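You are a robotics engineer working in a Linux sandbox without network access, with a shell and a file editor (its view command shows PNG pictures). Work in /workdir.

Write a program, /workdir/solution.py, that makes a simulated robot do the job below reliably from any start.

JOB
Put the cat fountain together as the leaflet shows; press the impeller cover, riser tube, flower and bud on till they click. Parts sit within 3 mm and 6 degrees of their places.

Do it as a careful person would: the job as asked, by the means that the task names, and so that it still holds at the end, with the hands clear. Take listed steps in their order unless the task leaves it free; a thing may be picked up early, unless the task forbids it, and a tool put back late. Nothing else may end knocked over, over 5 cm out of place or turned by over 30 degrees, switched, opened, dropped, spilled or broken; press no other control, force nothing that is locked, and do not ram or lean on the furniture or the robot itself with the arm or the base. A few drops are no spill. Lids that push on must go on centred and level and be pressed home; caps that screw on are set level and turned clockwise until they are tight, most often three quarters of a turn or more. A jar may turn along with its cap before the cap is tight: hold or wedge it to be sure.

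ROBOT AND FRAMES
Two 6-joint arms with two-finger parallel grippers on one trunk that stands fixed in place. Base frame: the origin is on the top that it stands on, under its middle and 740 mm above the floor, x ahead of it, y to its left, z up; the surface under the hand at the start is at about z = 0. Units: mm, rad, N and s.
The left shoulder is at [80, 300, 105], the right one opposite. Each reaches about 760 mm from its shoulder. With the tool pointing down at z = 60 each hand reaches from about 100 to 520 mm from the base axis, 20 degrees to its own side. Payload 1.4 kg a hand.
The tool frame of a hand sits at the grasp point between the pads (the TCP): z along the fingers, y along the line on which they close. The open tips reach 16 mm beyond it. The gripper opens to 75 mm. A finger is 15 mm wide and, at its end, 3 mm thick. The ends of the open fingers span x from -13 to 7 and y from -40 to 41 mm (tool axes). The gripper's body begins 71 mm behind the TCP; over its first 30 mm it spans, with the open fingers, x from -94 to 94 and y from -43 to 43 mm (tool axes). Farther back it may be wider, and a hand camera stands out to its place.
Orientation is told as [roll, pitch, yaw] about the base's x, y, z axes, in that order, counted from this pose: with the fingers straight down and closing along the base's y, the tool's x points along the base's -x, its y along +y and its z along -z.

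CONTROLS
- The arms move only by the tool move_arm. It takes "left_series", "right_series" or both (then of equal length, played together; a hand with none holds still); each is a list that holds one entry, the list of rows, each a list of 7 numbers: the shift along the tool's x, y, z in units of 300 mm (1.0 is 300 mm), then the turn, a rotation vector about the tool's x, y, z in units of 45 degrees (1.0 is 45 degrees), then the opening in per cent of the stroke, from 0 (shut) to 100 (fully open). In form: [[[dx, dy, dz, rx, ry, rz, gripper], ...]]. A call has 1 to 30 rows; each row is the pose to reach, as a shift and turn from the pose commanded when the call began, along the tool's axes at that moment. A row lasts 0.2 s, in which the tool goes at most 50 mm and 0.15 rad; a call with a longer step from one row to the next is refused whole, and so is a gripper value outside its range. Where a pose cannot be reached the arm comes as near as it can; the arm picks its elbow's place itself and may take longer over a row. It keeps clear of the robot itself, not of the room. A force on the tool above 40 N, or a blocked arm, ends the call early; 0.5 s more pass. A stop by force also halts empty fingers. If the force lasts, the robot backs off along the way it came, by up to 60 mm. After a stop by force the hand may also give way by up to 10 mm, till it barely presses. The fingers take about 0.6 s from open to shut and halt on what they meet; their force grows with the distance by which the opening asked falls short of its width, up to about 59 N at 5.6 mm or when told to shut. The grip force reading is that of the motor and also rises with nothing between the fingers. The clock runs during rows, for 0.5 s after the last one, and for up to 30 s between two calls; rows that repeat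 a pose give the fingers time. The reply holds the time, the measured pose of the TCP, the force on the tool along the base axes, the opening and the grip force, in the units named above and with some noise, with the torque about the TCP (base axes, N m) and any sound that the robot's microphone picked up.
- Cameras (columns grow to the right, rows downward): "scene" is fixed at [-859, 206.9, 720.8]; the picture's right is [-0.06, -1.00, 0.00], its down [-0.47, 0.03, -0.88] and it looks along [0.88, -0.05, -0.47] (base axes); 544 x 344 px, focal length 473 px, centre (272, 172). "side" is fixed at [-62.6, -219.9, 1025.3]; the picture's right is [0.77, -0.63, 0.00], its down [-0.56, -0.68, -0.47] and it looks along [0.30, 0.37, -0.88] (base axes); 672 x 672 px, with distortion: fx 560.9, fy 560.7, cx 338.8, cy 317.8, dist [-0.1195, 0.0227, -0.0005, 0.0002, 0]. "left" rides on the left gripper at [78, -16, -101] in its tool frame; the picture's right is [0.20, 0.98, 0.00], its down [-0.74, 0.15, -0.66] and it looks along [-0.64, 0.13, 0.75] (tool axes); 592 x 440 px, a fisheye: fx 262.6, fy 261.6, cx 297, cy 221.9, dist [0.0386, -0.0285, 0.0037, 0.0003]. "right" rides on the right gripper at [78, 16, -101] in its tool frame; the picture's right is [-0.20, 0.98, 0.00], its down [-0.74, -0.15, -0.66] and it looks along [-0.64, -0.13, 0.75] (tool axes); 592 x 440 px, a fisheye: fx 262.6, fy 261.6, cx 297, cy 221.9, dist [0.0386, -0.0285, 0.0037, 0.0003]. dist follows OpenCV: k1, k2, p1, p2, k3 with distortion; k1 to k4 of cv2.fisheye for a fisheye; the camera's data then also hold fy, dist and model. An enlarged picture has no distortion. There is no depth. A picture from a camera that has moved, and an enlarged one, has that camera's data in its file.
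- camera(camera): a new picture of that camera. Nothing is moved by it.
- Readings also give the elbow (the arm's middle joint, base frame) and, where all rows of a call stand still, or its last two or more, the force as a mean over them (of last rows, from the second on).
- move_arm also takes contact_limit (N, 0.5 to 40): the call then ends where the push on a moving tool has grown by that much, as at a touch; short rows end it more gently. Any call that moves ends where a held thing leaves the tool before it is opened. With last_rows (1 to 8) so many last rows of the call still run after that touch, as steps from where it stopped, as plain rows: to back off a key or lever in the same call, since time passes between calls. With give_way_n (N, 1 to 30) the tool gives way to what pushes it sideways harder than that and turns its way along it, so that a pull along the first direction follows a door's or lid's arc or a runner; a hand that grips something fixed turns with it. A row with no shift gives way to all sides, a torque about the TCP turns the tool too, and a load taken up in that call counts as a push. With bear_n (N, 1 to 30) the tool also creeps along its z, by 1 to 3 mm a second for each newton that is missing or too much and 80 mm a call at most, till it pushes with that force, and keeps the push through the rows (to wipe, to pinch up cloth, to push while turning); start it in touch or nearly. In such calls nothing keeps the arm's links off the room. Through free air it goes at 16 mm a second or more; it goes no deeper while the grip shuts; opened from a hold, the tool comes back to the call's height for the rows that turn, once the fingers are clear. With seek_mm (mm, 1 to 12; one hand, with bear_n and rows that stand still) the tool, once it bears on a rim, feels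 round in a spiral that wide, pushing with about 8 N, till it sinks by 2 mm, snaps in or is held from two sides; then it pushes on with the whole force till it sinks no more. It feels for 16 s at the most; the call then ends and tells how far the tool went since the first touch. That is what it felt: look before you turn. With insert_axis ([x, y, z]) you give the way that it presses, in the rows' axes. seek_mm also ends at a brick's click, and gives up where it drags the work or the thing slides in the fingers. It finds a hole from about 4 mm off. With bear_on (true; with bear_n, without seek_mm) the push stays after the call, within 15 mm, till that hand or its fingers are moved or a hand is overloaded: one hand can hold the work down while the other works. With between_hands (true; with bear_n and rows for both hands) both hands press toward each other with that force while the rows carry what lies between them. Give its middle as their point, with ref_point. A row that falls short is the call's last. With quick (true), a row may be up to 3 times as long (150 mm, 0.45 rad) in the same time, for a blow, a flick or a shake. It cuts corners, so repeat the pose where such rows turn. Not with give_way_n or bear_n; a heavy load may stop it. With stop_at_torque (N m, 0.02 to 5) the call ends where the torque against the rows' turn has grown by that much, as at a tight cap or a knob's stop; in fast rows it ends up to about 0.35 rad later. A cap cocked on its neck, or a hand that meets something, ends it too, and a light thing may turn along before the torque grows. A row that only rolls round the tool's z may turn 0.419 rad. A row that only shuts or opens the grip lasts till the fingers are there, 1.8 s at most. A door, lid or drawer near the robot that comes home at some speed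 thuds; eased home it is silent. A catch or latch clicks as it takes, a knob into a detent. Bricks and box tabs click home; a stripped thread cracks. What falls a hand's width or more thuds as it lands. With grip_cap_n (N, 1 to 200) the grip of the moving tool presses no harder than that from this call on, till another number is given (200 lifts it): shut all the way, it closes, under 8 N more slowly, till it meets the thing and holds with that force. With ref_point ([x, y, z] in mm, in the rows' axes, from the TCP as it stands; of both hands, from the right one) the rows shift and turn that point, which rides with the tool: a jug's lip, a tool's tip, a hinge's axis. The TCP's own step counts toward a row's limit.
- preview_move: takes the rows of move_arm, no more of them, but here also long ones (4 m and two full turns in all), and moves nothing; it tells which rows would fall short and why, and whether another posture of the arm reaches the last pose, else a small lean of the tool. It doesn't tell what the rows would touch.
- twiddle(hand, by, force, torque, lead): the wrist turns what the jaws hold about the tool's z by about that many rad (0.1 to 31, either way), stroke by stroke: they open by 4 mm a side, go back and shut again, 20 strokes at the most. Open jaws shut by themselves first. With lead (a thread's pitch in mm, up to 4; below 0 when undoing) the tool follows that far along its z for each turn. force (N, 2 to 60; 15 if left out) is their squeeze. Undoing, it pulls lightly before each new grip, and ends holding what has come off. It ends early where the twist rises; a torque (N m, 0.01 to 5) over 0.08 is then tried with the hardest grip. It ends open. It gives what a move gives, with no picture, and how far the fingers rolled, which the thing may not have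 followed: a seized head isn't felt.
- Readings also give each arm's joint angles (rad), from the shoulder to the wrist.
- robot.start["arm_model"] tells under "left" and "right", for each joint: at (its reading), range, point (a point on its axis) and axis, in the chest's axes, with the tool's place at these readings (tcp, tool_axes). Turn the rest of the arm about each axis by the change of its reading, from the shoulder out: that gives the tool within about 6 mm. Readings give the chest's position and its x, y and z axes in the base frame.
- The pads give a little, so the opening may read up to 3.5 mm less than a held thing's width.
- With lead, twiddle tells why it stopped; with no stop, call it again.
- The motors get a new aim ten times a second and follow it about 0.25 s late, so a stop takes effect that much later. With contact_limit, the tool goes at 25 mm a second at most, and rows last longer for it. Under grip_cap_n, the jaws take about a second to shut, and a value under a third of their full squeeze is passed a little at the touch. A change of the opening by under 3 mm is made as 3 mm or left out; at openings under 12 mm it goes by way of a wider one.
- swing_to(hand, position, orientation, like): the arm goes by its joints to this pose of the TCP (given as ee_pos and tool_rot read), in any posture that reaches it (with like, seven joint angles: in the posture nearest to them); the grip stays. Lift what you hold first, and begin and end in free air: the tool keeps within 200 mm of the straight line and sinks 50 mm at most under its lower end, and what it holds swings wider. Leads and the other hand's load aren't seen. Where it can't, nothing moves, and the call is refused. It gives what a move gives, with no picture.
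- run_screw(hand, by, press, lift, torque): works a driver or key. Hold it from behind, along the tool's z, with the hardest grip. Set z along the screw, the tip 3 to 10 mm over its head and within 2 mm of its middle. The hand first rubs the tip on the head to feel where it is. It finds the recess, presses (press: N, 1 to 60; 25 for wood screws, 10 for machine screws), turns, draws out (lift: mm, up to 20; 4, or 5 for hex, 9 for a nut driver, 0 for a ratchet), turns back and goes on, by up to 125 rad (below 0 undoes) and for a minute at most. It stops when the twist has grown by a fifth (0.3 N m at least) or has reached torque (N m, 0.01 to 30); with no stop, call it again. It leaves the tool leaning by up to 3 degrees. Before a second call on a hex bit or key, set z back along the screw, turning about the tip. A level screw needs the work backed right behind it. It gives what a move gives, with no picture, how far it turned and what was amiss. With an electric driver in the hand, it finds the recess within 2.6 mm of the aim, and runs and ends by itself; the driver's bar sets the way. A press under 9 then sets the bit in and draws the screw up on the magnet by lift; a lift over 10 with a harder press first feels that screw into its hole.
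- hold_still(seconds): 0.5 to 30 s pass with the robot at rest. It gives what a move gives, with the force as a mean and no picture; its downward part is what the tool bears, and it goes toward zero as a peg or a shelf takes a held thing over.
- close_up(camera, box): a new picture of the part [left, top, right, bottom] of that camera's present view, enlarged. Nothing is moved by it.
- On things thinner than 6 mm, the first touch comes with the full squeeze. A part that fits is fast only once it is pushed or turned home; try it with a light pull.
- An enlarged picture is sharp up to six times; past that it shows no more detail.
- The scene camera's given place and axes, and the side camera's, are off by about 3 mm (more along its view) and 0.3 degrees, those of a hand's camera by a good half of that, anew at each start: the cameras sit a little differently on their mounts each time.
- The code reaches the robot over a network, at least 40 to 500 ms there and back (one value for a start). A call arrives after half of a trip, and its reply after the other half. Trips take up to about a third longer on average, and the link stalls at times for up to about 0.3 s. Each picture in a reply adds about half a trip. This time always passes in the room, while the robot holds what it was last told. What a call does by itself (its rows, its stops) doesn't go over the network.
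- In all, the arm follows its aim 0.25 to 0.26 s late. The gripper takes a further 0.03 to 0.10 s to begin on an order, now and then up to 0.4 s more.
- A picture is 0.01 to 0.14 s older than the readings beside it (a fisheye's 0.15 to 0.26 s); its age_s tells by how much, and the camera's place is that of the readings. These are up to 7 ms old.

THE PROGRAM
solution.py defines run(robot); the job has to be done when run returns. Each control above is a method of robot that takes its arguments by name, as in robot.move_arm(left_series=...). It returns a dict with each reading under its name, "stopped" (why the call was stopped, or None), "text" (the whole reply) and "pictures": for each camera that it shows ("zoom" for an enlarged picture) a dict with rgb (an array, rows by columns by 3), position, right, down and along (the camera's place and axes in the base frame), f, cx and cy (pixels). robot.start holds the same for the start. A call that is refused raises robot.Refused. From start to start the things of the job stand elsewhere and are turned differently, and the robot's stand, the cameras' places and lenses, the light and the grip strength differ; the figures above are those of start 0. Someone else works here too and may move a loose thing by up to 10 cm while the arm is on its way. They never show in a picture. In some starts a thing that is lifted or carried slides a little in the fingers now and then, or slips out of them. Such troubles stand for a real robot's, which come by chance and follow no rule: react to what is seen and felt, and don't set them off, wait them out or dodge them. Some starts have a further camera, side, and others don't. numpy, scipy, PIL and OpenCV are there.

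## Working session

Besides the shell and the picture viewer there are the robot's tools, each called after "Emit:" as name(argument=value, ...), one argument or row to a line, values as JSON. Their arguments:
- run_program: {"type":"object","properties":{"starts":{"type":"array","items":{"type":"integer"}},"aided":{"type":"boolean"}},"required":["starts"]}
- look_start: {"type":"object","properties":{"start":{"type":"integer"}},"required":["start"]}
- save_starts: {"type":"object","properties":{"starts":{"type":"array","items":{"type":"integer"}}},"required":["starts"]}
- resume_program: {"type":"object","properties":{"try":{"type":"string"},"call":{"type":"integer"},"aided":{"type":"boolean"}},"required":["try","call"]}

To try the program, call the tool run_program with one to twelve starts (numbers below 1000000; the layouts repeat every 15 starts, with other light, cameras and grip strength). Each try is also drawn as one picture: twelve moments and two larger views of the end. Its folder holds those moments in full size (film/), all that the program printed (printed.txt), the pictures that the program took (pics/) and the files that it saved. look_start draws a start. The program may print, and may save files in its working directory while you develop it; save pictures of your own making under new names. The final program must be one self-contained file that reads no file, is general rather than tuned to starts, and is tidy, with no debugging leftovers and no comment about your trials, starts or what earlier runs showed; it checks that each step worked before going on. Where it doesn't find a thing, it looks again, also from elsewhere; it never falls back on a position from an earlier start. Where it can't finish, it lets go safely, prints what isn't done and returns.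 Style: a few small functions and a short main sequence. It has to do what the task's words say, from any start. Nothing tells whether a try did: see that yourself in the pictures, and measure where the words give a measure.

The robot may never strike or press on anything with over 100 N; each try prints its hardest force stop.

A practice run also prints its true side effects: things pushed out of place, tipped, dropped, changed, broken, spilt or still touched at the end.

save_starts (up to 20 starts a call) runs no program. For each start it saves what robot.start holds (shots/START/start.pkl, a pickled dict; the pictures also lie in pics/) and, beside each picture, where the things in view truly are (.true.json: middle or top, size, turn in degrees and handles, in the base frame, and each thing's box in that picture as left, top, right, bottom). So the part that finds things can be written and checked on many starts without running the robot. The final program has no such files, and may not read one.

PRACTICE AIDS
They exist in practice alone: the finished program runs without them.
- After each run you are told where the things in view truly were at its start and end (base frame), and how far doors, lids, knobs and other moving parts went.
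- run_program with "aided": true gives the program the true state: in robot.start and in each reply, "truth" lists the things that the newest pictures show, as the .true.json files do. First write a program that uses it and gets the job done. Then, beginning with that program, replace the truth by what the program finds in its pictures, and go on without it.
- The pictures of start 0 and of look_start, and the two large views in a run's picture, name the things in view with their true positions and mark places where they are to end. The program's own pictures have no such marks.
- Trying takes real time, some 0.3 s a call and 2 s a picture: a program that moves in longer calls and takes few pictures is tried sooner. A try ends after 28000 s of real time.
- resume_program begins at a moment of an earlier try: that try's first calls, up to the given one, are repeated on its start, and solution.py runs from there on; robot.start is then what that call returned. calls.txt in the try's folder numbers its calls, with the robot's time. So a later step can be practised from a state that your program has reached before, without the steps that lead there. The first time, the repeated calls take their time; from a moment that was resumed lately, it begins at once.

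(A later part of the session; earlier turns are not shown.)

```bash
cd /workdir && cat src/a_base.py src/b_arm.py
```

```text
"""Puts the cat fountain together, guided by the two hand cameras.

Poses are 4 x 4 matrices in mm. A part's frame lies in the middle of its underside. A hand's frame lies at its TCP,
with z up along the wrist, y along the closing line and the camera on the side of -x.
"""
import collections
import contextlib
import copy
import itertools

import cv2
import numpy as np
from numpy.linalg import inv, norm
from scipy.spatial.distance import cdist
from scipy.spatial.transform import Rotation


class Trouble(Exception):
    """A step did not work."""


# ---------------------------------------------------------------- geometry

UP = np.array([0, 0, 1.0])


def pose(shift=(0, 0, 0), turn=(0, 0, 0)):
    T = np.eye(4)
    T[:3, :3], T[:3, 3] = cv2.Rodrigues(np.array(turn, float))[0], shift
    return T


def place(x=0, y=0, z=0, yaw=0):
    return pose((x, y, z), (0, 0, yaw))


def twist(T):
    return np.r_[T[:3, 3], Rotation.from_matrix(T[:3, :3]).as_rotvec()]


def apply(T, points):
    return points @ T[:3, :3].T + T[:3, 3]


def unit(v):
    return v / (norm(v, axis=-1, keepdims=True) + 1e-12)


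def yaw_of(T):
    return np.arctan2(T[1, 0] - T[0, 1], T[0, 0] + T[1, 1])


def lean_of(T):
    return np.degrees(np.arccos(np.clip(T[2, 2], -1, 1)))


def grid(*axes):
    return np.stack(np.meshgrid(*axes, indexing='ij'), -1).reshape(-1, len(axes)).astype(float)


# ---------------------------------------------------------------- the arms

AXES = np.eye(3)[[2, 1, 1, 1, 0, 2]]
LINKS = np.array([[20, 0, 105], [0, 0, 264], [245, 0, 60], [0, 0, -74], [0, 0, 0], [-44, 0, -166.25]])
LIMITS = np.array([[-2.58, -1.536, -1.536, -3.107, -1.536, -2.06], [2.58, 2.06, 1.483, -0.035, 1.536, 2.06]])
STRAIGHT = -1.33                                                   # the elbow's angle at full stretch
MASSES = np.array([0, 1.2, 0.85, 0.46, 0.35, 0.35])                # kg, in the middle of each link
SAG = np.radians([0, 0.05, 0.07, 0.3, 1.35, 0]) * 1e-3             # rad for each N mm about a joint
PLAY = np.radians([0.15, 0, 0, 0, 0, 0])                           # between motor and link
STIFFNESS = np.array([80, 80, 80, 10, 10, 10]) * 1e3               # N mm for each rad
FRICTION = np.array([6, 6, 6, 8, 11, 10]) * 1e-3                   # rad by which a moving joint trails its aim without load
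KICK = np.array([7, 19, 17, 8, 9, 8]) * 1e-3                       # rad more by which one row's aim must lead to stir a joint
ERRORS = np.array([(0, 0.7), (0, 0.7), (0.5, 0.9), (-0.1, 0.2), (-0.9, 0.3), (0, 0.1),   # mean and spread (mm, degrees) of:
                   (0, 0.4), (0.3, 0.4), (-0.5, 0.4), (0.5, 2.5), (0, 1.5), (0, 2.5),    # first place of the TCP, lean of the
                   *[(0, 1.8)] * 3, *[(0, 0.17)] * 3])                                   # foot, joints, mount of the camera
FINGER = [(-16, 6, 3), (-8, 13, 4), (0, 20, 5), (12, 32, 9), (24, 44, 14), (36, 60, 19), (54, 95, 24), (66, 95, 25),
          (82, 95, 25)]                                            # z, far edge, thickness


def chain(q):
    """The hand's pose and the joints' places and axes, in the frame of the arm's foot."""
    T, points, axes = np.eye(4), [np.zeros(3)], []
    for axis, link, angle in zip(AXES, LINKS, q):
        T = T @ pose(turn=axis * angle)
        T[:3, 3] = apply(T, link)
        points.append(T[:3, 3])
        axes.append(T[:3, :3] @ axis)
    return T, np.array(points), np.array(axes)


def angles(T):
    """The inverse of chain; not a number where the pose lies too far off."""
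    wrist = apply(T, -LINKS[5])
    swing = np.arctan2(wrist[1], wrist[0])
    R = place(yaw=-swing) @ T
    pitch = np.arctan2(R[0, 2], R[2, 2])
    x, z = np.hypot(*wrist[:2]) - 20 + 74 * np.sin(pitch), wrist[2] - 105 + 74 * np.cos(pitch)
    cosine = (264 ** 2 + x * x + z * z - LINKS[2] @ LINKS[2]) / (528 * np.hypot(x, z))
    upper = np.arctan2(x, z) - (np.arccos(cosine) if cosine < 1 else np.nan)
    fore = np.arctan2(60, 245) - np.arctan2(z - 264 * np.cos(upper), x - 264 * np.sin(upper))
    return np.array([swing, upper, fore - upper, pitch - fore, -np.arcsin(R[1, 2]), np.arctan2(R[1, 0], R[1, 1])])


def weight(q, load=0):
    """The torque about each joint of the arm's own weight and of a load (N) in its hand."""
    _, points, axes = chain(q)
    levers = np.cross(np.vstack([(points[1:] + points[:-1]) / 2, points[-1]]) - points[:-1, None], axes[:, None])[..., 2]
    return np.triu(levers) @ [*(9.81 * MASSES), load]


def sag(q):
    return SAG * weight(q)


def friction(q, load=0):
    return FRICTION + 0.18 * abs(weight(q, load)) / STIFFNESS


def between(a, b, pace=1):
    """Postures from a to b, so close that one row gets from each to the next."""
    count = 1
    while True:
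        steps = np.diff([chain(q)[0] for q in np.linspace(a, b, count + 1)], axis=0)
        size = max(norm(steps[:, :3, 3], axis=1).max() / 46, norm(steps[:, :3, :3], axis=(1, 2)).max() / 0.198) / pace
        if size < 1:
            return list(np.linspace(a, b, count + 1)[1:])
        count = int(count * size) + 1


def finger_points(opening, side):
    return np.array([(x, side * (opening / 2 + y), z) for z, edge, thick in FINGER
                     for x in np.linspace(-6, edge, 2 + edge // 12) for y in (0, thick)])


class Arm:
    """One arm: what it reads, what it was last told, and how far its readings are from the truth."""

    def __init__(self, robot, name):
        self.robot, self.name, self.side = robot, name, 1 if name == 'left' else -1
        self.foot, self.mirror = place(60, 300 * self.side), np.array([self.side, 1, 1, 1, self.side, self.side])
        self.lead, self.kick = np.zeros((2, 6)), KICK
        self.grip, self.load, self.grasp, self.held = 75, None, None, None
        self.other, self.parked, self.wood, self.failures = None, None, None, []
        self.trailing, self.clicked = np.zeros(6), False
        self.read(robot.start)
        self.aim = self.first = self.trailing = self.q
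        self.told_mount = inv(self.foot @ chain(self.q)[0]) @ camera_pose(self.lens())
        self.correct(np.zeros(len(ERRORS)))

    def correct(self, sizes):
        """Takes on these errors, each given in units of its usual spread."""
        e = (ERRORS[:, 0] + ERRORS[:, 1] * sizes).reshape(6, 3)
        self.offsets, self.mount = np.radians(e[2:4].ravel()), self.told_mount @ pose(e[4], np.radians(e[5]))
        self.base = self.foot @ pose(turn=np.radians(e[1]))
        self.base[:3, 3] += e[0] + (self.foot @ chain(self.first)[0] - self.hand(self.links(self.first)))[:3, 3]

    def read(self, reply):
        turn = Rotation.from_euler('xyz', reply[self.name + '_tool_rot']).as_rotvec()
        joints = np.array(reply[self.name + '_joint angles'])[[0, 1, 3, 4, 5, 6]] - np.radians([0, 0, 90, 90, 90, 0])
        joints *= [-self.side, 1, 1, 1, self.side, self.side]
        finer = angles(inv(self.foot) @ pose(reply[self.name + '_ee_pos'], turn))
        self.q = 0.7 * finer + 0.3 * joints if np.all(abs(finer - joints) < 0.008) else joints
        self.trailing = np.clip(self.trailing, self.q - PLAY, self.q + PLAY)
        self.opening, self.reply = reply[self.name + '_opening'], reply
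        self.clicked = self.clicked or 'snap' in reply['text'] or 'click' in reply['text']
        if self.load:
            self.load.pose = self.hand() @ self.held

    def links(self, q=None):
        """The angles of the links for these motor angles, or as they stand now."""
        return self.trailing + sag(self.q) if q is None else q + sag(q)

    def hand(self, links=None):
        """The true pose of the hand."""
        return self.base @ chain((self.links() if links is None else links) + self.offsets)[0]

    def solve(self, T, margin=0.03):
        """The motor angles that truly bring the hand to T, or None."""
        q = angles(inv(self.base) @ T) - self.offsets
        return q - sag(q) if np.all(q > LIMITS[0] + margin) and np.all(q < LIMITS[1] - margin) else None

    def hand_balls(self, opening):
        """Balls (x, y, z, radius) that fill the hand, in its own frame."""
        groups = [(finger_points(opening, 1), 0), (finger_points(opening, -1), 0), (grid((4, 32, 60, 86), (-33, 0, 33), [72]), 11),
                  (grid([44], [0], (105, 135, 166)), 32), (grid((-45, -5), [-8 * self.side], [125]), 20),
                  (apply(self.mount, grid((-16, 0, 16), (-16, 16), (-29, 3))), 0)]
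        return np.vstack([np.c_[points, radius + 3 * (points[:, 2] > 5)] for points, radius in groups])

    def arm_balls(self, q):
        """Balls that fill the arm from the shoulder to the wrist."""
        _, points, axes = chain(q + self.offsets)
        middles = [*np.linspace(points[1], points[2], 13)[[2, 3, 4, 6, 8, 10, 12]], *np.linspace(points[2], points[3], 7)[1:]]
        return np.c_[apply(self.base, np.array([*middles, points[4] + 60 * axes[4]])), [42] * 13 + [48]]

    def series(self, path, opening):
        """The rows that lead from the aim through these postures."""
        origin, scale = inv(chain(self.aim)[0]), np.array([-300, 300, -300, -np.pi / 4, np.pi / 4, -np.pi / 4])
        return {self.name + '_series': [[[*map(float, twist(origin @ chain(q)[0]) / scale), float(opening / 0.75)] for q in path]]}

    def allows(self, q, opening):
        """Whether the robot, which keeps well clear of itself, takes this posture with a little to spare."""
        T = chain(q)[0]
        if norm(apply(T, self.hand_balls(opening)[:, :3])[:, :2], axis=1).min() > 115:
            return True
        path = [*np.linspace(self.aim, [q[0], *PARK[1:]], 5)[1:], angles(pose(-4 * unit(T[:3, 3])) @ T)]
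        return 'no clear posture' not in self.robot.preview_move(**self.series(path, opening))['text']

    def swing(self, q):
        """A move by the joints, after which the arm's aim is known exactly."""
        T = self.foot @ chain(q)[0]
        self.read(self.robot.swing_to(hand=self.name, position=T[:3, 3].tolist(),
                                      orientation=Rotation.from_matrix(T[:3, :3]).as_euler('xyz').tolist()))
        self.aim = q

    def send(self, aims, **options):
        """Plays the aims as rows, with more rows between those that lie far apart."""
        while aims:
            aims = [q for a, b in zip([self.aim, *aims], aims) for q in between(a, b)]
            rows, aims = aims[:30], aims[30:]
            self.read(self.robot.move_arm(**self.series(rows, self.grip), **options))
            self.aim = self.q if self.reply['stopped'] else rows[-1]
            if self.load and ('left the tool' in self.reply['text'] or self.opening < 0.3 * self.grasp.width):
                part, self.load = self.load, None
                raise Trouble('the %s slipped out of the fingers' % part.kind)
            if self.reply['stopped']:
                raise Trouble(self.reply['stopped'])
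            if 'out of reach' in self.reply['text']:
                self.swing(self.calm(self.q))
                if norm((chain(self.q)[0] - chain(rows[-1])[0])[:3, 3]) > 40:
                    raise Trouble('the %s arm falls short' % self.name)

    def follow(self, path, force=0):
        """Goes through these motor angles, with each joint's aim ahead by what its friction takes."""
        path = np.array([self.q, *path])
        steps = np.diff(path, axis=0)
        ways = np.clip(steps / 0.0007, -1, 1)
        leads = ways * ([friction(q, self.burden()) for q in path[1:]] + (self.lead[1] - self.lead[0]) / 2)
        aims = leads + [self.calm(q, push) for q, push in zip(path, np.linspace(0, force, len(path)))][1:]
        self.send([self.calm(self.q) + 0.8 * leads[0], *aims, *[aims[-1]] * (3 if abs(steps[-1]).max() > 0.04 else 1)])
        if not force:
            moved = (self.q - path[max(len(path) - 4, 0)]) * ways[-1] > 0.0015
            for j in np.flatnonzero(abs(ways[-1]) == 1):
                k, short = int(ways[-1, j] > 0), path[-1, j] - self.q[j]
                self.lead[k, j] += np.clip(short, -0.006, 0.006) * (0.25 if moved[j] else 0.3)

    def fingers(self, opening, **options):
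        self.grip = opening
        self.send([self.aim] * 2, **options)

    def line(self, goal, step=20, start=None):
        """Motor angles along the straight way from here, or from the start, to the goal."""
        start = self.hand() if start is None else start
        way = twist(inv(start) @ goal)
        shares = np.linspace(0, 1, 2 + int(max(norm(way[:3]), 200 * norm(way[3:])) / step))[1:]
        path = [self.solve(start @ pose(*(way * s).reshape(2, 3)), 0) for s in shares]
        if path[-1] is None:
            raise Trouble('the %s arm does not reach' % self.name)
        return [q for q in path if q is not None]

    def lines(self, goals, step):
        """Motor angles along the straight ways from here to one goal after the other."""
        return [q for start, goal in zip([self.hand(), *goals], goals) for q in self.line(goal, step, start)]

    def levers(self, point):
        """How the point moves, and how the hand turns about the vertical, with each joint."""
        _, points, axes = chain(self.links() + self.offsets)
        axes = axes @ self.base[:3, :3].T
        return np.vstack([np.cross(axes, point - apply(self.base, points[:-1])).T, axes[:, 2]])

    def burden(self):
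        return WEIGHTS.get(self.load.kind, 0.2) if self.load else 0

    def calm(self, q, force=0):
        """The aim at which the joints stay at q without their friction, while the hand presses down with this force."""
        return q + self.lead.mean(0) + (weight(q, force) - weight(q, self.burden() + 0.3)) / STIFFNESS

    def rest(self):
        """Brings the aim back to where the joints are, so that their friction holds them."""
        self.send([self.calm(self.q)])

    def holding(self, T):
        """The hand's pose with its load at T."""
        return T @ inv(self.held)

    def lacking(self, goal, tip, twisted, coarse=np.inf):
        """The joints' turns that bring the tip (a point of the hand) to where it lies at the goal.

        Foot and elbow cannot make fine steps; they take part only if they are off by more than coarse.
        """
        T, turns = self.hand(), (self.line(goal)[-1] - self.q) * [1, 0, 1, 0, 0, 0]
        miss, levers = np.r_[apply(goal, tip) - apply(T, tip), yaw_of(goal @ inv(T))], self.levers(apply(T, tip))
        turns *= abs(turns) * [1, 1, min(self.q[2] - STRAIGHT, 1), 1, 1, 1] > coarse
        joints = [1, 3, 4, 5][:3 + (abs(miss[3]) > twisted)]
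        turns[joints] = np.linalg.solve(levers[:len(joints), joints], (miss - levers @ turns)[:len(joints)])
        return turns, levers

    def nudge(self, goal, tip, within, twisted=0.1, spare=0):
        """Brings the tip to the goal by short kicks, which friction turns into fine steps.

        With spare it stays about that far above, from where the shoulder alone takes it to the goal.
        """
        self.rest()
        for count in range(24):
            if norm(apply(goal, tip) - apply(self.hand(), tip)) > 25 - 0.7 * count:
                raise Trouble('the %s hand is held up by something' % self.name)
            wanted, levers = self.lacking(goal, tip, twisted, 0.01 * max(2 * within, 1) * (1 + count))
            wanted[1] += spare / levers[2, 1]
            limits = np.array([0, max(spare / 2, 0.8, 1.5 * within), 0, within, within, 0]) * (1 + count / 12)
            wanted = np.clip(wanted, -0.04, 0.04) * (abs(wanted) * norm(levers[:3], axis=0) > limits)
            if not wanted.any():
                break
            ways, target = np.sign(wanted), self.q + wanted
            calm = self.calm(target) + (ways == 0) * np.clip(self.aim - self.calm(target), -0.006, 0.006)
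            pulse = calm + ways * (friction(self.q, self.burden()) + self.kick) + np.clip(wanted, -0.01, 0.01) - self.aim
            self.send([self.aim + pulse / max(norm(levers[:3] @ pulse) / 42, 1), calm])
            short = np.clip(ways * (target - self.q) / (abs(wanted) + 0.001), -1, 1)
            self.kick = np.clip(self.kick + 0.28 * KICK * short, 0.1 * KICK, 2.6 * KICK)

    def stir(self, goal, tip, size, twisted=0.1, force=2):
        """Lets the shoulder bear down past the goal; with a size, where it is, as the wrist aims ever wider about."""
        wanted, levers = self.lacking(goal, tip, twisted)
        wanted[1] = wanted[1] * (size == 0) - (1 if size else 3) / levers[2, 1] + friction(self.q)[1]
        centre = self.calm(self.q + wanted, force if size else force / 3)
        sway = [np.sin(2 * np.pi * k / np.array([1, 1, 1, 3.1, 4.4, 5.7]))
                * (friction(self.q) + 0.001 + size / 200 * min(k / 16, (23 - k) / 3)) for k in range(24 if size else 0)]
        self.send([*np.linspace(self.aim, centre, 3 if size else 6)[1:], *(centre + step for step in sway), centre])

    def lens(self):
        return self.robot.start['pictures'][self.name]

    def look(self, point=None, radius=0):
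        """A picture: the whole view, or a close-up of what lies within the radius of the point."""
        if point is None:
            return View(self, self.robot.camera(camera=self.name)['pictures'][self.name])
        lens, middle = self.lens(), apply(inv(self.hand() @ self.mount), point)
        spots = pixels(lens, middle + radius * unit(grid(*[(-1, 0, 1)] * 3)))
        size = np.array(lens['rgb'].shape[1::-1])
        half = np.clip(np.ptp(spots, axis=0).max() / 2, 40, 170)
        centre = np.clip((spots.min(0) + spots.max(0)) / 2, half, size - half)
        box = [int(v) for v in (*(centre - half), *(centre + half))]
        return View(self, self.robot.close_up(camera=self.name, box=box)['pictures']['zoom'])


# ---------------------------------------------------------------- pictures

def camera_pose(picture):
    axes = np.array([picture['right'], picture['down'], picture['along']]).T
    return pose(picture['position'], Rotation.from_matrix(axes).as_rotvec())


def bend(lens, angle):
    return np.polyval([*lens['dist'][::-1], 1], angle ** 2)


def pixels(lens, points):
    """Where points of the camera's frame show in its picture."""
    if lens.get('model') == 'fisheye':
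        angle = np.arctan2(norm(points[..., :2], axis=-1), points[..., 2])[..., None]
        flat = unit(points[..., :2]) * angle * bend(lens, np.minimum(angle, 1.6))
    else:
        flat = points[..., :2] / np.maximum(points[..., 2:], 1e-3)
    return flat * [lens['f'], lens.get('fy', lens['f'])] + [lens['cx'] - 0.5, lens['cy'] - 0.5]


def framed(lens, points, margin):
    """Which points of the camera's frame lie that many pixels within its picture."""
    spots = pixels(lens, points)
    return np.all((spots > margin) & (spots < np.array(lens['rgb'].shape[1::-1]) - 1 - margin), axis=-1)


def rays(lens, spots):
    """The inverse of pixels, for a fisheye."""
    flat = (spots + 0.5 - [lens['cx'], lens['cy']]) / [lens['f'], lens['fy']]
    angle = radius = norm(flat, axis=1, keepdims=True)
    for _ in range(6):
        angle = radius / bend(lens, angle)
    return np.c_[unit(flat) * np.sin(angle), np.cos(angle)]


def sample(image, spots):
    """The image's values at these pixels."""
    flat = spots.reshape(-1, 2).astype(np.float32)
    rows = np.pad(flat, ((0, 1000 - len(flat) % 1000), (0, 0))).reshape(-1, 1000, 2)
    values = cv2.remap(image, rows, None, cv2.INTER_LINEAR, borderMode=cv2.BORDER_REPLICATE)
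    return values.reshape(-1, *image.shape[2:])[:len(flat)].reshape(spots.shape[:-1] + image.shape[2:])


class View:
    """A hand camera's picture with the posture that it was taken in."""

    def __init__(self, arm, picture):
        change = angles(inv(arm.foot) @ camera_pose(picture) @ inv(arm.told_mount)) - arm.q
        self.arm, self.lens, self.rgb = arm, picture, picture['rgb']
        self.links = arm.links() + (0.45 * change if np.all(abs(change) < 0.01) else 0)
        self.pose, self.mount, self.opening, self.lines = arm.hand(self.links) @ arm.mount, arm.mount, arm.opening, None
        self.clear = cv2.circle(np.zeros((800, 800), np.uint8), (400, 400), 370, 1, -1)
        body = grid((-8, 95), (-66, 66), (58, 130))
        for block in (body, *(finger_points(arm.opening, side) for side in (1, -1))):
            corners = apply(inv(arm.mount), block)
            cv2.fillConvexPoly(self.clear, cv2.convexHull(np.int32(400 + 200 * corners[:, :2] / corners[:, 2:])), 0)
        self.clear = cv2.erode(self.clear, np.ones((7, 7)))

    def tones(self, blur):
        return cv2.GaussianBlur(np.sqrt(self.rgb.astype(np.float32) + 8), (0, 0), blur)

    def grain(self):
        """Thin lines where the picture has edges, holding the cosine and sine of twice their direction."""
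        if self.lines is None:
            down, right = np.gradient(self.tones(1), axis=(0, 1))
            field = np.dstack([(down ** 2 - right ** 2).sum(2), -2 * (down * right).sum(2)])
            self.lines = field / (cv2.dilate(norm(field, axis=2), np.ones((5, 5))) + 0.015)[..., None]
        return self.lines

    def project(self, points):
        return pixels(self.lens, apply(inv(self.pose), points))

    def shows(self, points):
        """Which of the points lie in the picture and not behind the gripper."""
        local = apply(inv(self.pose), points)
        in_jaws = np.all(abs(apply(self.mount, local)) < (25, self.opening / 2 - 1, 50), axis=-1)
        beside = sample(self.clear, 400 + 200 * local[..., :2] / np.maximum(local[..., 2:], 1e-3)) > 0
        return framed(self.lens, local, 3) & (in_jaws | beside)
```

```bash
cd /workdir && cat src/c_parts.py src/e_plan.py
```

```text
# ---------------------------------------------------------------- the parts

def slab(length, width, corner, low, high, wall=0, x=0, y=0, yaw=0, dome=0):
    """An upright prism with rounded corners, hollow if it has a wall. One without height is a marking."""
    return [(x, y, yaw, length / 2 - corner, width / 2 - corner, corner, low, high, wall or np.inf, dome)]


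def disc(radius, low, high, inner=0, x=0, dome=0):
    return slab(2 * radius, 2 * radius, radius, low, high, inner and radius - inner, x, dome=dome)


def around(count, shape, centre=0, phase=0):
    """Copies of the shape, evenly spaced round a point on the x axis."""
    return [(*apply(place(centre, yaw=turn), np.array([x, y, 0]))[:2], yaw + turn, *rest)
            for x, y, yaw, *rest in shape for turn in (np.arange(count) + phase) * 2 * np.pi / count]


def sieve(z):
    return around(2, disc(1.8, z, z, x=54) + around(6, disc(1.8, z, z, x=9), 54) + around(12, disc(1.8, z, z, x=18), 54))


SHAPES = {
    'basin': slab(190, 150, 29.5, 0, 96, 4) + slab(182, 142, 25.5, 0, 8)
    + around(2, slab(6, 87, 0, 8, 66.5, x=88) + slab(37, 6, 0, 8, 66.5, y=68))
    + around(2, slab(3, 50, 0, 8, 16, x=39.4) + slab(29, 3, 0, 8, 16, x=26.4, y=23.5) + slab(29, 3, 0, 8, 16, x=26.4, y=-23.5), -21),
    'pump': slab(74, 42, 5.2, 0, 30) + disc(11.9, 30, 35.4, 7.2, x=-15) + disc(6, 30, 42.1, x=21) + disc(3.9, 44.1, 44.1, x=21),
    'impeller': disc(6.7, 1, 17.3) + disc(9.8, 17.3, 19.4) + disc(3, 19.4, 28) + around(3, slab(19.55, 1.5, 0, 19.4, 28)),
    'cover': disc(16, 0, 18.7) + disc(15.5, 18.7, 20.6) + around(6, disc(1.4, 20.8, 20.8, x=5)) + around(12, disc(1.4, 20.8, 20.8, x=10.5)),
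    'sleeve': disc(23.5, 0.5, 23.5, 16.7),
    'tube': disc(9, 0, 94, 6.3),
    'deck': slab(179, 139, 24, 0, 4) + disc(16, 4, 22, 9.6) + around(2, disc(27.7, 4, 9, 25.5, x=54)) + sieve(4.2),
    'filter': disc(24.4, 0, 15.5) + disc(21, 16.2, 16.2) + disc(5.2, 16.3, 16.3),
    'dish': slab(192, 152, 30, 9.1, 16, 2) + slab(194, 154, 31, 6, 9.1) + disc(15.7, 9.1, 25, 10) + sieve(9.2)
    + slab(180, 140, 25, 0, 6, 3),
    'flower': disc(13, 0, 15) + disc(16, 15, 19) + around(8, disc(9.5, 15, 19, x=17.5), phase=0.5)
    + disc(6, 19, 27) + disc(4.4, 29, 29),
    'bud': disc(11.5, 0, 18, dome=8.5) + disc(11.4, 7, 7),
    'leaflet': slab(282, 1, 0, 0, 420, x=-48, y=132.5, yaw=1.221) + slab(282, 1, 0, 0, 420, x=48, y=132.5, yaw=-1.221),
    'stand': slab(130, 60, 0, 0, 5.5) + disc(10, 5.5, 12.5, 7.2, x=-32) + disc(5, 5.5, 24, x=32),
}
WEIGHTS = {'pump': 1.5, 'deck': 1.3, 'dish': 1.9}                     # N; the other parts weigh next to nothing
SPIN = {'impeller': 25, 'cover': 25, 'flower': 20, 'tube': 0}         # degrees by which the pattern on a round part may be off
TURNS = {'pump': 1, 'deck': 2, 'dish': 2, 'basin': 1, 'stand': 1}     # how many ways round a part fits; the others are round
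TIPPED = {'impeller': 78, 'cover': 90, 'sleeve': 90, 'tube': 90, 'filter': 90, 'flower': 47, 'bud': 90}   # degrees, when toppled


def depth(shape, points):
    """How far the points lie outside the shape."""
    px, py, pz = np.moveaxis(points, -1, 0)[..., None]
    x, y, yaw, a, b, r, low, high, wall, dome = shape[shape[:, 7] > shape[:, 6]].T
    u = abs((px - x) * np.cos(yaw) + (py - y) * np.sin(yaw)) - a
    v = abs((py - y) * np.cos(yaw) - (px - x) * np.sin(yaw)) - b
    side = np.hypot(np.maximum(u, 0), np.maximum(v, 0)) + np.minimum(np.maximum(u, v), 0) - r
    u, v = np.maximum(side, -side - wall), np.maximum(low - pz, pz - high + dome)
    return (np.hypot(np.maximum(u, 0), np.maximum(v, 0)) + np.minimum(np.maximum(u, v), 0)).min(-1)


def rim(a, b, r, count):
    """Points round a rounded rectangle, each with the way out."""
    for k in range(count):
        out, then = (np.array([np.cos(t), np.sin(t), 0]) for t in (k + np.array([0.5, 1.5])) * 2 * np.pi / count)
        corner, run = np.sign(out) * [a, b, 0], (np.sign(then) - np.sign(out)) * [a, b, 0]
        if r or count > 40:
            yield corner + r * out, out
        for share in np.linspace(0, 1, int(1.6 * norm(run) ** 0.5) + 2)[1:-1] if count <= 40 else ():
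            yield corner + r * unit(out + then) + share * run, unit(out + then)


def outline(shape):
    """Points on a shape's sharp edges, with their direction, and on its sides, with the way that these face."""
    found, none = [], np.zeros(3)
    for x, y, yaw, a, b, r, low, high, wall, dome in shape:
        own = []
        for radius, sign in [(r, 1), (r - wall, -1)][:1 + (wall < np.inf)]:
            for p, out in rim(a, b, radius, 4 * int(np.clip(radius, 1, 10))):
                for z, inward in {high: -1, low: 1}.items() if not dome else [(low, 1)]:
                    own.append((p + z * UP, np.cross(UP, out), none, sign * out + inward * UP))
        for p, out in rim(a, b, r, 48):
            own += [(p + z * UP, none, out, out) for z in np.linspace(low, high - dome, int(1.6 * (high - low) ** 0.5))[1:-1]]
            own += [(p * np.cos(t) + (high - dome + dome * np.sin(t)) * UP, none,
                     unit(dome * np.cos(t) * out + r * np.sin(t) * UP), out) for t in np.arange(0.04, 1.5, 0.07) if dome]
        found += list(apply(place(yaw=yaw), np.array(own)) + [(x, y, 0), none, none, none])
    points, along, facing, beside = np.array(found).transpose(1, 0, 2)
    bare = depth(shape, points + 0.3 * beside) > 0
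    return points[bare], along[bare], facing[bare]


class Part:
    """A thing in the room: its shape and where it is."""

    def __init__(self, kind, T, shape=None):
        self.kind, self.pose, self.shape = kind, T, np.array(shape or SHAPES[kind], float)
        self.outline = outline(self.shape)
        self.height = self.shape[:, 7].max()
        self.radius = norm(self.outline[0] - self.height / 2 * UP, axis=1).max()

    def at(self, T):
        twin = copy.copy(self)
        twin.pose = T
        return twin

    def middle(self):
        return apply(self.pose, self.height / 2 * UP)

    def points(self):
        return apply(self.pose, self.outline[0])

    def top(self):
        return self.points()[:, 2].max()

    def resting(self, angle):
        """Its pose on the table when it is tipped by that many degrees, with its middle over the origin."""
        T = pose(turn=(np.radians(angle), 0, 0)) @ place(z=-self.height / 2)
        return place(z=-self.at(T).points()[:, 2].min()) @ T if angle else place()

    def doubt(self, far, lean=0.4, spin=None):
        """How it may be off, if it has slid that far on what it rests on: a spread and its frame."""
        x, y, z = self.pose[2, :3]
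        spin = SPIN.get(self.kind, 0.5 * max(far, 3)) if spin is None else spin
        if abs(z) > 0.8:
            return (far, far, min(far, 1.7), lean, lean, spin), self.pose
        spread = (5, 2, 15, 0.3, 2, 0.3) if self.kind == 'leaflet' else (far, 1.7, far, 2, 1.5 * far, spin)
        return spread, self.pose @ place(z=self.height / 2, yaw=np.arctan2(-x, y))

    def joined(self, others):
        """One part made of this one and the upright others."""
        shape = list(self.shape)
        for other in others:
            T = inv(self.pose) @ other.pose
            shape += [(*apply(T, np.array([x, y, 0]))[:2], yaw + yaw_of(T), a, b, r, low + T[2, 3], high + T[2, 3], wall, dome)
                      for x, y, yaw, a, b, r, low, high, wall, dome in other.shape]
        return Part(self.kind, self.pose, shape)


def distance(parts, points, most=60):
    """How far each point lies from the nearest of the parts."""
    least = np.full(points.shape[:-1], float(most))
    for part in parts:
        near = norm(points - part.middle(), axis=-1) < part.radius + most
        if near.any():
            least[near] = np.minimum(least[near], depth(part.shape, apply(inv(part.pose), points[near])))
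    return least


def in_sight(parts, points, eye):
    """Which of the points no part hides from the eye."""
    gone, free = np.full(len(points), 0.7), np.ones(len(points), bool)
    way, length = unit(eye - points), norm(eye - points, axis=1)
    for _ in range(70):
        on = np.flatnonzero(free & (gone < length))
        if not len(on):
            break
        gap = distance(parts, points[on] + way[on] * gone[on, None])
        free[on], gone[on] = gap > -0.08, gone[on] + np.maximum(gap, np.minimum(1 + 0.04 * gone[on], 2.8))
    return free


# ---------------------------------------------------------------- planning

# Where a part is gripped: the spot (x, y, height of the fingertips), the width there, the force, the headings that fit.
# A rough hold serves only to fetch the part from afar.
Hold = collections.namedtuple('Hold', 'spot width force headings rough', defaults=((0,), False))
HOLDS = {
    'pump': [Hold((0, 0, 13), 42, 40, (0, 180)), Hold((9, 0, 13), 42, 40, (180,)), Hold((21, 0, 31.5), 12, 55, range(0, 360, 30), True)],
    'impeller': [Hold((0, 0, 17), 19.5, 25)],
    'cover': [Hold((0, 0, 5), 32, 50)],
    'sleeve': [Hold((0, 0, 7), 47, 5)],
    'tube': [Hold((0, 0, 34), 18, 55)],
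    'deck': [Hold((0, 0, 9.5), 32, 55, range(0, 180, 15))],
    'filter': [Hold((0, 0, 6), 49, 25)],
    'dish': [Hold((0, 0, 11.5), 32, 55, range(0, 180, 15))],
    'flower': [Hold((0, 0, 20), 12, 55)],
    'bud': [Hold((0, 0, 2.5), 23, 50)],
}
Grasp = collections.namedtuple('Grasp', 'arm pose width force rough cost')


def grasps(arm, part):
    """The ways to hold the part, with the hand's pose in the part's frame.

    A toppled part is taken by the very tips, and so is one for which the hand has to lean far in toward the arm's foot.
    """
    toppled = lean_of(part.pose) > 25
    tilts = (-53, -46, -39, -32, -20, 0, 20, 32, 39, 46, 53, *range(70, 291, 20)) if toppled else \
        (0, 6, 12, 18, 24, 32, 40, 46, 49, 51, 53, -10, -20, -30, -38)
    for spot, width, force, headings, rough in HOLDS[part.kind]:
        for heading, tilt in itertools.product(headings, tilts):
            t = np.radians(tilt)
            rise, back = (3, 13) if toppled else (8 * np.cos(t) + 6 * abs(np.sin(t)), 8)
            short = min(5 + width / 4, 11) * np.array([1, 0, 0.15]) * (tilt == -38)
            G = place(*spot, np.radians(heading)) @ pose(short + rise * UP, (0, -t, 0)) @ place(z=back)
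            yield Grasp(arm, G, width, force, rough or abs(tilt) > 32, 0 if toppled else (tilt / 15) ** 2 + 4 * rough)


def all_grasps(arms, part):
    return dict(enumerate(grasp for arm in arms for grasp in grasps(arm, part)))


def gap(width):
    return min(width + 18, 75)


def crowding(arm, q, T, balls, things):
    """How near the arm comes to the things and the table with its hand at T; infinite if it touches."""
    hand, (shoulder, links) = np.c_[apply(T, balls[:, :3]), balls[:, 3]], np.split(arm.arm_balls(q), [3])
    own, other = np.vstack([hand, links]), arm.other.parked
    room = np.minimum(distance(things, own[:, :3], 70), own[:, 2])
    room = np.minimum(room, (cdist(own[:, :3], other[:, :3]) - other[:, 3] - 15).min(1))
    room[:len(hand)] = np.minimum(room[:len(hand)], cdist(hand[:, :3], links[:3, :3]).min(1) - 45)
    room -= own[:, 3]
    if room.min() < 0 or distance([thing for thing in things if thing.kind != 'foot'], shoulder[:, :3]).min() < 45:
        return np.inf
    return 12 * np.exp(-(room + 14 * (norm(own[:, :3] - T[:3, 3], axis=1) < 45)).min() / 7)


def strain(q):
    """How near a posture lies to the ends of the wrist's travel and of the arm's reach."""
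    return (q[5] / 1.8) ** 4 + q[4] ** 2 + 4 * np.exp((q[3] - LIMITS[1, 3]) / 0.08) + 30 * np.exp((STRAIGHT - q[2]) / 0.15)


def hidden(part, eye, things):
    """From 0 to 1, how much one of the large things comes between the part and the eye."""
    return 1 - max(distance([thing for thing in things if thing.radius > 60], np.linspace(part.middle(), eye, 40)[8:], 12).min(), 0) / 12


def best_turn(grasp, part, T, lift, things):
    """The best of the hand's poses that hold the part at T, as (cost, pose); it has to be free to rise by lift."""
    arm, best, balls, count = grasp.arm, (np.inf, None), grasp.arm.hand_balls(gap(grasp.width)), TURNS.get(part.kind, 24)
    others, part = [thing for thing in things if thing is not part], part.at(T)
    for k in range(count):
        hand = T @ place(yaw=2 * np.pi * k / count) @ grasp.pose
        cost = 5 * sum(norm((hand - failed)[:3, 3]) < 60 and norm((hand - failed)[:3, :3]) < 0.7 for failed in arm.failures)
        for P, worth in (place(z=lift) @ hand, 15), (hand, 6):
            q = arm.solve(P, 0.045)
            cost += np.inf if q is None else strain(q)
            if cost < best[0]:
                cost += crowding(arm, q, P, balls, [*others, part]) + worth * hidden(part, (P @ arm.mount)[:3, 3], others)
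        if cost < best[0] and arm.allows(q, gap(grasp.width)):
            best = cost, hand
    return best


def options(candidates, part, T, lift, things):
    """Those of the numbered grasps that work at T, each with its cost and the hand's pose."""
    found = {k: best_turn(grasp, part, T, lift, things) for k, grasp in candidates.items()}
    return {k: way for k, way in found.items() if way[1] is not None}


def hover(arm, T, height):
    """The pose that far above T, or as far above as the arm gets."""
    return next((place(z=z) @ T for z in np.arange(height, 0, -2) if arm.solve(place(z=z) @ T, 0.01) is not None), T)


def column(arm, T, balls, level):
    """Postures that raise the hand from T till all of it is above the level, leaning outward where it has to."""
    path = []
    for _ in range(60):
        if (apply(T, balls[:, :3])[:, 2] - balls[:, 3]).min() > level:
            break
        q = arm.solve(place(z=15) @ T)
        if q is None:
            T = pose(T[:3, 3], 0.04 * unit(np.cross((T - arm.foot)[:3, 3], UP))) @ pose(-T[:3, 3]) @ T
        else:
            T, path = place(z=15) @ T, path + [q]
    return path


def route(arm, goal, things):
    """Postures that lead up and over everything, and those that then lead down to the goal."""
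    balls, rng = arm.hand_balls(max(arm.grip, arm.opening)), np.random.default_rng(0)
    if arm.load:
        points = apply(arm.held, arm.load.outline[0][::1 + len(arm.load.outline[0]) // 150])
        balls, things = np.vstack([balls, np.c_[points, 0 * points[:, 0]]]), [thing for thing in things if thing is not arm.load]

    def crowd(q):
        return crowding(arm, q, arm.hand(arm.links(q)), balls, things)

    def climb(T):
        path = column(arm, T, balls, max(thing.top() for thing in things if thing.height < 100) + 25)
        return [q for k, q in itertools.takewhile(lambda step: step[0] < 2 or crowd(step[1]) < np.inf, enumerate(path))]

    if arm.solve(goal, 0) is None:
        raise Trouble('the %s arm does not reach' % arm.name)
    up, down = [arm.q] + climb(arm.hand()), climb(goal)[::-1] + [arm.solve(goal, 0)]
    a, b = up[-1], down[0]
    ends = [(q, min(crowd(q), 12)) for q in (a, b)]
    for attempt in range(400):
        pull, scatter = rng.random() * min(attempt / 8, 1) * np.array([0, 1, 1, 1, 1, 0]), min(attempt / 200, 0.5)
        stops = [a, *(q + pull * (PARK - q) + scatter * rng.normal(size=6) for q in (0.85 * a + 0.15 * b, 0.15 * a + 0.85 * b)), b]
        stops[1:3] = np.clip(stops[1:3], LIMITS[0] + 0.03, LIMITS[1] - 0.03)
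        path = [q for u, v in zip(stops, stops[1:]) for q in between(u, v, 0.6)]
        if all(crowd(q) <= max(0.5 + attempt / 100, *(1.2 * c for end, c in ends if norm(q - end) < 0.25), 0) for q in path[:-1]):
            return up[1:] + path, down[1:]
    raise Trouble('the %s arm finds no free way' % arm.name)


def free_spots(part, things, table, near):
    """Upright poses on the table with room for the part, the roomy ones near the given point first."""
    size = part.radius if lean_of(part.pose) > 25 else norm(part.outline[0][:, :2], axis=1).max()
    room = distance([thing for thing in things if thing is not part], table + 5 * UP, size + 50) - size
    order = np.argsort(norm(table - near, axis=1) - 6 * room)
    taken = []
    for point in table[order][room[order] > 15]:
        if all(norm(point - other) > 45 for other in taken):
            taken.append(point)
            yield from (place(*point, yaw_of(part.pose) + turn) for turn in (0, 1, -1, 2, -2)[:5 if part.kind in TURNS else 1])


def cheapest(every, here, there, weight):
    """The cost and the number of the best grasp that works both here and there."""
    return min([(here[k][0] + there[k][0] + weight * every[k].cost, k) for k in here if k in there], default=(np.inf, None))


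def plan_carry(arms, part, seat, lift, things, table):
    """The next carry on an upright part's way to its seat: the grasp, the hand's pose, and a stop on the table if one is needed."""
    every = all_grasps(arms, part)
    first = options(every, part, part.pose, 30, things)
    last = options({k: grasp for k, grasp in every.items() if not grasp.rough}, part, seat, lift, things)
    if not first or not last:
        raise Trouble('no hand reaches the %s' % (part.kind if last else 'place of the ' + part.kind))
    ranks = [sorted((way[0] + weight * every[k].cost, k) for k, way in ways.items())[:10] for ways, weight in ((first, 1), (last, 3))]
    (cost, choice), stop = cheapest(every, first, last, 3), None
    for count, spot in enumerate(free_spots(part, things, table, 0.7 * seat[:3, 3] + 0.3 * part.pose[:3, 3])):
        if cost < DETOUR + ranks[0][0][0] + ranks[1][0][0] + 1 + count / 3:
            break
        there = options({k: every[k] for _, k in ranks[0] + ranks[1]}, part, spot, 30, things)
        (to, k), (on, _) = cheapest(every, first, there, 1), cheapest(every, there, last, 3)
        if DETOUR + to + on < cost:
            cost, choice, stop = DETOUR + to + on, k, spot
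    if choice is None:
        raise Trouble('there is no way to bring the %s to its place' % part.kind)
    return every[choice], first[choice][1], stop


def plan_righting(arms, part, things, table):
    """A carry that stands a toppled part up, or nearly so, or else lays it down where it can be stood up."""
    every = all_grasps(arms, part)
    first = options(every, part, part.pose, 30, things)
    steep = {k: grasp for k, grasp in every.items() if lean_of(grasp.pose) < 54}
    spots = list(itertools.islice(free_spots(part, things, table, part.middle() * [0, 0.5, 0] + [380, 0, 0]), 12))
    found = []
    for angle, turn, extra in [(0, 0, 0), *((20, turn, 10) for turn in range(6) if part.height < 25),
                               *((TIPPED.get(part.kind, 0), turn, 25) for turn in range(6))]:
        for spot in spots if min(found, default=[np.inf])[0] > extra + 10 else ():
            stop = spot @ place(yaw=turn) @ part.resting(angle)
            cost, k = cheapest(every, first, options({k: every[k] for k in first}, part, stop, 30, things), 0)
            if k is not None and (angle < 25 or options(steep, part, stop, 30, things)):
                found.append((cost + extra, len(found), k, stop))
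    if not found:
        raise Trouble('there is no way to stand the %s up' % part.kind)
    _, _, k, stop = min(found)
    return every[k], first[k][1], stop


def far_holds(part):
    """Ways to pinch a far part with the hand rolled so that its camera clears the table, each with its cost.

    A way lists the hand's poses and openings up to the pinch, and last those for letting go. They are told from the table
    under the part's middle, with x ahead. The flower is taken by a petal, the sleeve by its near wall.
    """
    edge = part.kind if part.kind in ('flower', 'sleeve') and lean_of(part.pose) < 25 else None
    width, top = HOLDS[part.kind][-1].width + 10, np.ptp(part.points()[:, 2])
    for tilt, roll, side in grid((56, 60, 63, 66, 72, 80), [1.57] if edge else (0.35, 0.6, 0.75, 0.9, 1.2), (1, -1)):
        z = 17 * np.sin(np.radians(tilt))
        tips = {'flower': [(-38, z + 2, 28), (-31, z + 1.4, 28), (-16, z - 3, 28), (-16, z, 28)],
                'sleeve': [(-30, 21, 21), (-14.5, 19, 21), (-14.5, 9, 21), (-33, 10, 21), (-26.5, 7, 11), (-28, 9, 30)],
                None: [(-4, 1.7 * top, width), (-2, 1.4 * top, width), (4, 0.55 * top, width), (4, 0.55 * top, width)]}[edge]
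        tilts = np.radians([tilt] * (len(tips) - 1) + [52 if edge == 'sleeve' else tilt])
        way = [(pose((x, 0, z), (0, -t, 0)) @ place(z=16, yaw=roll * side), opening) for (x, z, opening), t in zip(tips, tilts)]
        yield way, 4 * roll + {'flower': abs(tilt - 66) / 7, 'sleeve': tilt - 56, None: max(tilt - 66, 0) / 3}[edge]


def plan_drag(arm, part, things):
    """How to draw a part nearer that is too far off to be grasped: the arm, its way and the pull; None if it cannot be done."""
    x, y, _ = part.middle() - arm.base[:3, 3]
    ahead = place(*part.middle()[:2], part.points()[:, 2].min(), np.arctan2(y, x))
    others, best = [thing for thing in things if thing is not part], (np.inf, None)
    for way, extra in far_holds(part):
        for heading, bearing, end in grid((0, -0.3, 0.3), (0, -0.5, 0.5), (-60, -20)):
            hands, balls = [ahead @ place(yaw=heading) @ hand for hand, _ in way], arm.hand_balls(way[0][1])
            pull = (ahead @ place(yaw=bearing))[:3, 0] * (end + min(REACH - np.hypot(x, y), 0)) / np.cos(bearing)
            cost = np.inf if any(arm.solve(hand, 0) is None for hand in hands) else extra + 2 * abs(heading) + 2 * abs(bearing) + end / 10
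            for shift in (pose(share * pull + (5 - ahead[2, 3]) * UP) for share in np.linspace(0, 1, 5) if cost < best[0]):
                hand, room = shift @ hands[2], distance(others, apply(shift, part.points())).min()
                q = arm.solve(hand) if room > 8 else None
                cost += np.inf if q is None else (strain(q) + crowding(arm, q, hand, balls, others) + 100 / room) / 3
            if cost < best[0]:
                best = cost, (arm, [(hand, opening) for hand, (_, opening) in zip(hands, way)], pull)
    return best[1]


def too_far(arms, part, things, due):
    """Whether the part lies beyond the arms' grasp. If it is due to be taken, what stands in the way counts too."""
    away = min(norm(part.middle() - arm.base[:3, 3]) for arm in arms)
    return away > REACH or due and away > REACH - 100 and not options(all_grasps(arms, part), part, part.pose, 30, things)


def leeway(arm, start, goal, host):
    """How near the load comes to the host on the hand's straight way from the start to the goal."""
    return min(distance([arm.load.at(arm.hand(arm.links(q)) @ arm.held)], host.points()).min() for q in arm.line(goal, 6, start))


def lookout(arm, goal, host, things):
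    """A pose near the goal from which the load does not hide the top of its host. Leaning outward, the hand gets higher."""
    balls, others = arm.hand_balls(arm.opening), [thing for thing in things if thing is not arm.load]
    mouth = apply(host.pose, host.height * UP) + 12 * unit(grid((-1, 0, 1), (-1, 0, 1), [0])) + UP
    outward, high = unit(np.cross((goal - arm.foot)[:3, 3], UP)), hover(arm, goal, 28)
    moves = grid(*[np.arange(-165, 166, 15)] * 2, (18, 28, 45), (0, 0.12, 0.24))
    for *shift, lean in sorted(moves, key=lambda v: norm(v[:2]) + 2 * abs(v[2] - 28) + 400 * v[3]):
        T = pose(goal[:3, 3] + shift, lean * outward) @ pose(-goal[:3, 3]) @ goal
        q, load, seen = arm.solve(T), arm.load.at(T @ arm.held), apply(inv(T @ arm.mount), mouth)
        if (q is not None and apply(inv(T), mouth)[:, 0].max() < 0 and framed(arm.lens(), seen, 15).all()
                and in_sight([load], mouth, (T @ arm.mount)[:3, 3]).all() and distance(others, load.points()).min() > 10
                and crowding(arm, q, T, balls, others) < 4 and leeway(arm, T, high, host) > 11):
            return T
    return hover(arm, goal, 40)


REACH = 675                                            # mm from its foot up to which an arm grasps what is on the table
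DETOUR = 8
PARK = np.array([0.6, -0.4, 0.15, -0.15, 0, 0])
SURVEY = [(0, -0.1, -0.2, -0.15, 0, 0), (0.6, -0.47, 0.28, -0.31, 0.1, -1.1), (0.16, -0.33, -0.27, -0.12, 0.17, -1.9),
          (-0.76, -0.2, 0.25, -0.2, 0.67, -1.9), (-0.6, -0.2, 0, -0.15, -0.3, -0.3), (-0.34, -0.26, 0.07, -0.23, 0.26, 1.2),
          (0.6, -0.3, 0.2, -0.2, -0.6, 1.85), (-0.55, 0.5, -1.08, -0.12, 0.21, 1.9), (-0.83, -0.06, 0, -0.3, -0.27, 1.85),
          (-0.89, -0.03, 0.06, -0.28, 0.37, 1.6)]
# gates: the heights over its seat at which a part has to get past a rim.
Step = collections.namedtuple('Step', 'kind host seat gates clicks', defaults=(False,))
STEPS = [Step('pump', 'basin', (-21, 0, 8), [8]), Step('impeller', 'pump', (-15, 0, 19), [16.5]),
         Step('cover', 'pump', (-15, 0, 30), [17, 5.5], True), Step('sleeve', 'cover', (0, 0, 0), [21]),
         Step('tube', 'pump', (21, 0, 30), [14], True), Step('deck', 'tube', (0, 0, 28), [62, 30]),
         Step('filter', 'deck', (-54, 0, 4), [5]), Step('filter', 'deck', (54, 0, 4), [5]),
         Step('dish', 'tube', (0, 0, 52), [36, 6]), Step('flower', 'tube', (0, 0, 82), [12.5], True),
         Step('bud', 'flower', (0, 0, 22), [7.5], True)]
TRUNK = disc(50, 0, 70) + disc(34, 70, 600)
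FOOT = slab(76, 204, 0, 0, 22) + disc(55, 22, 150)
```

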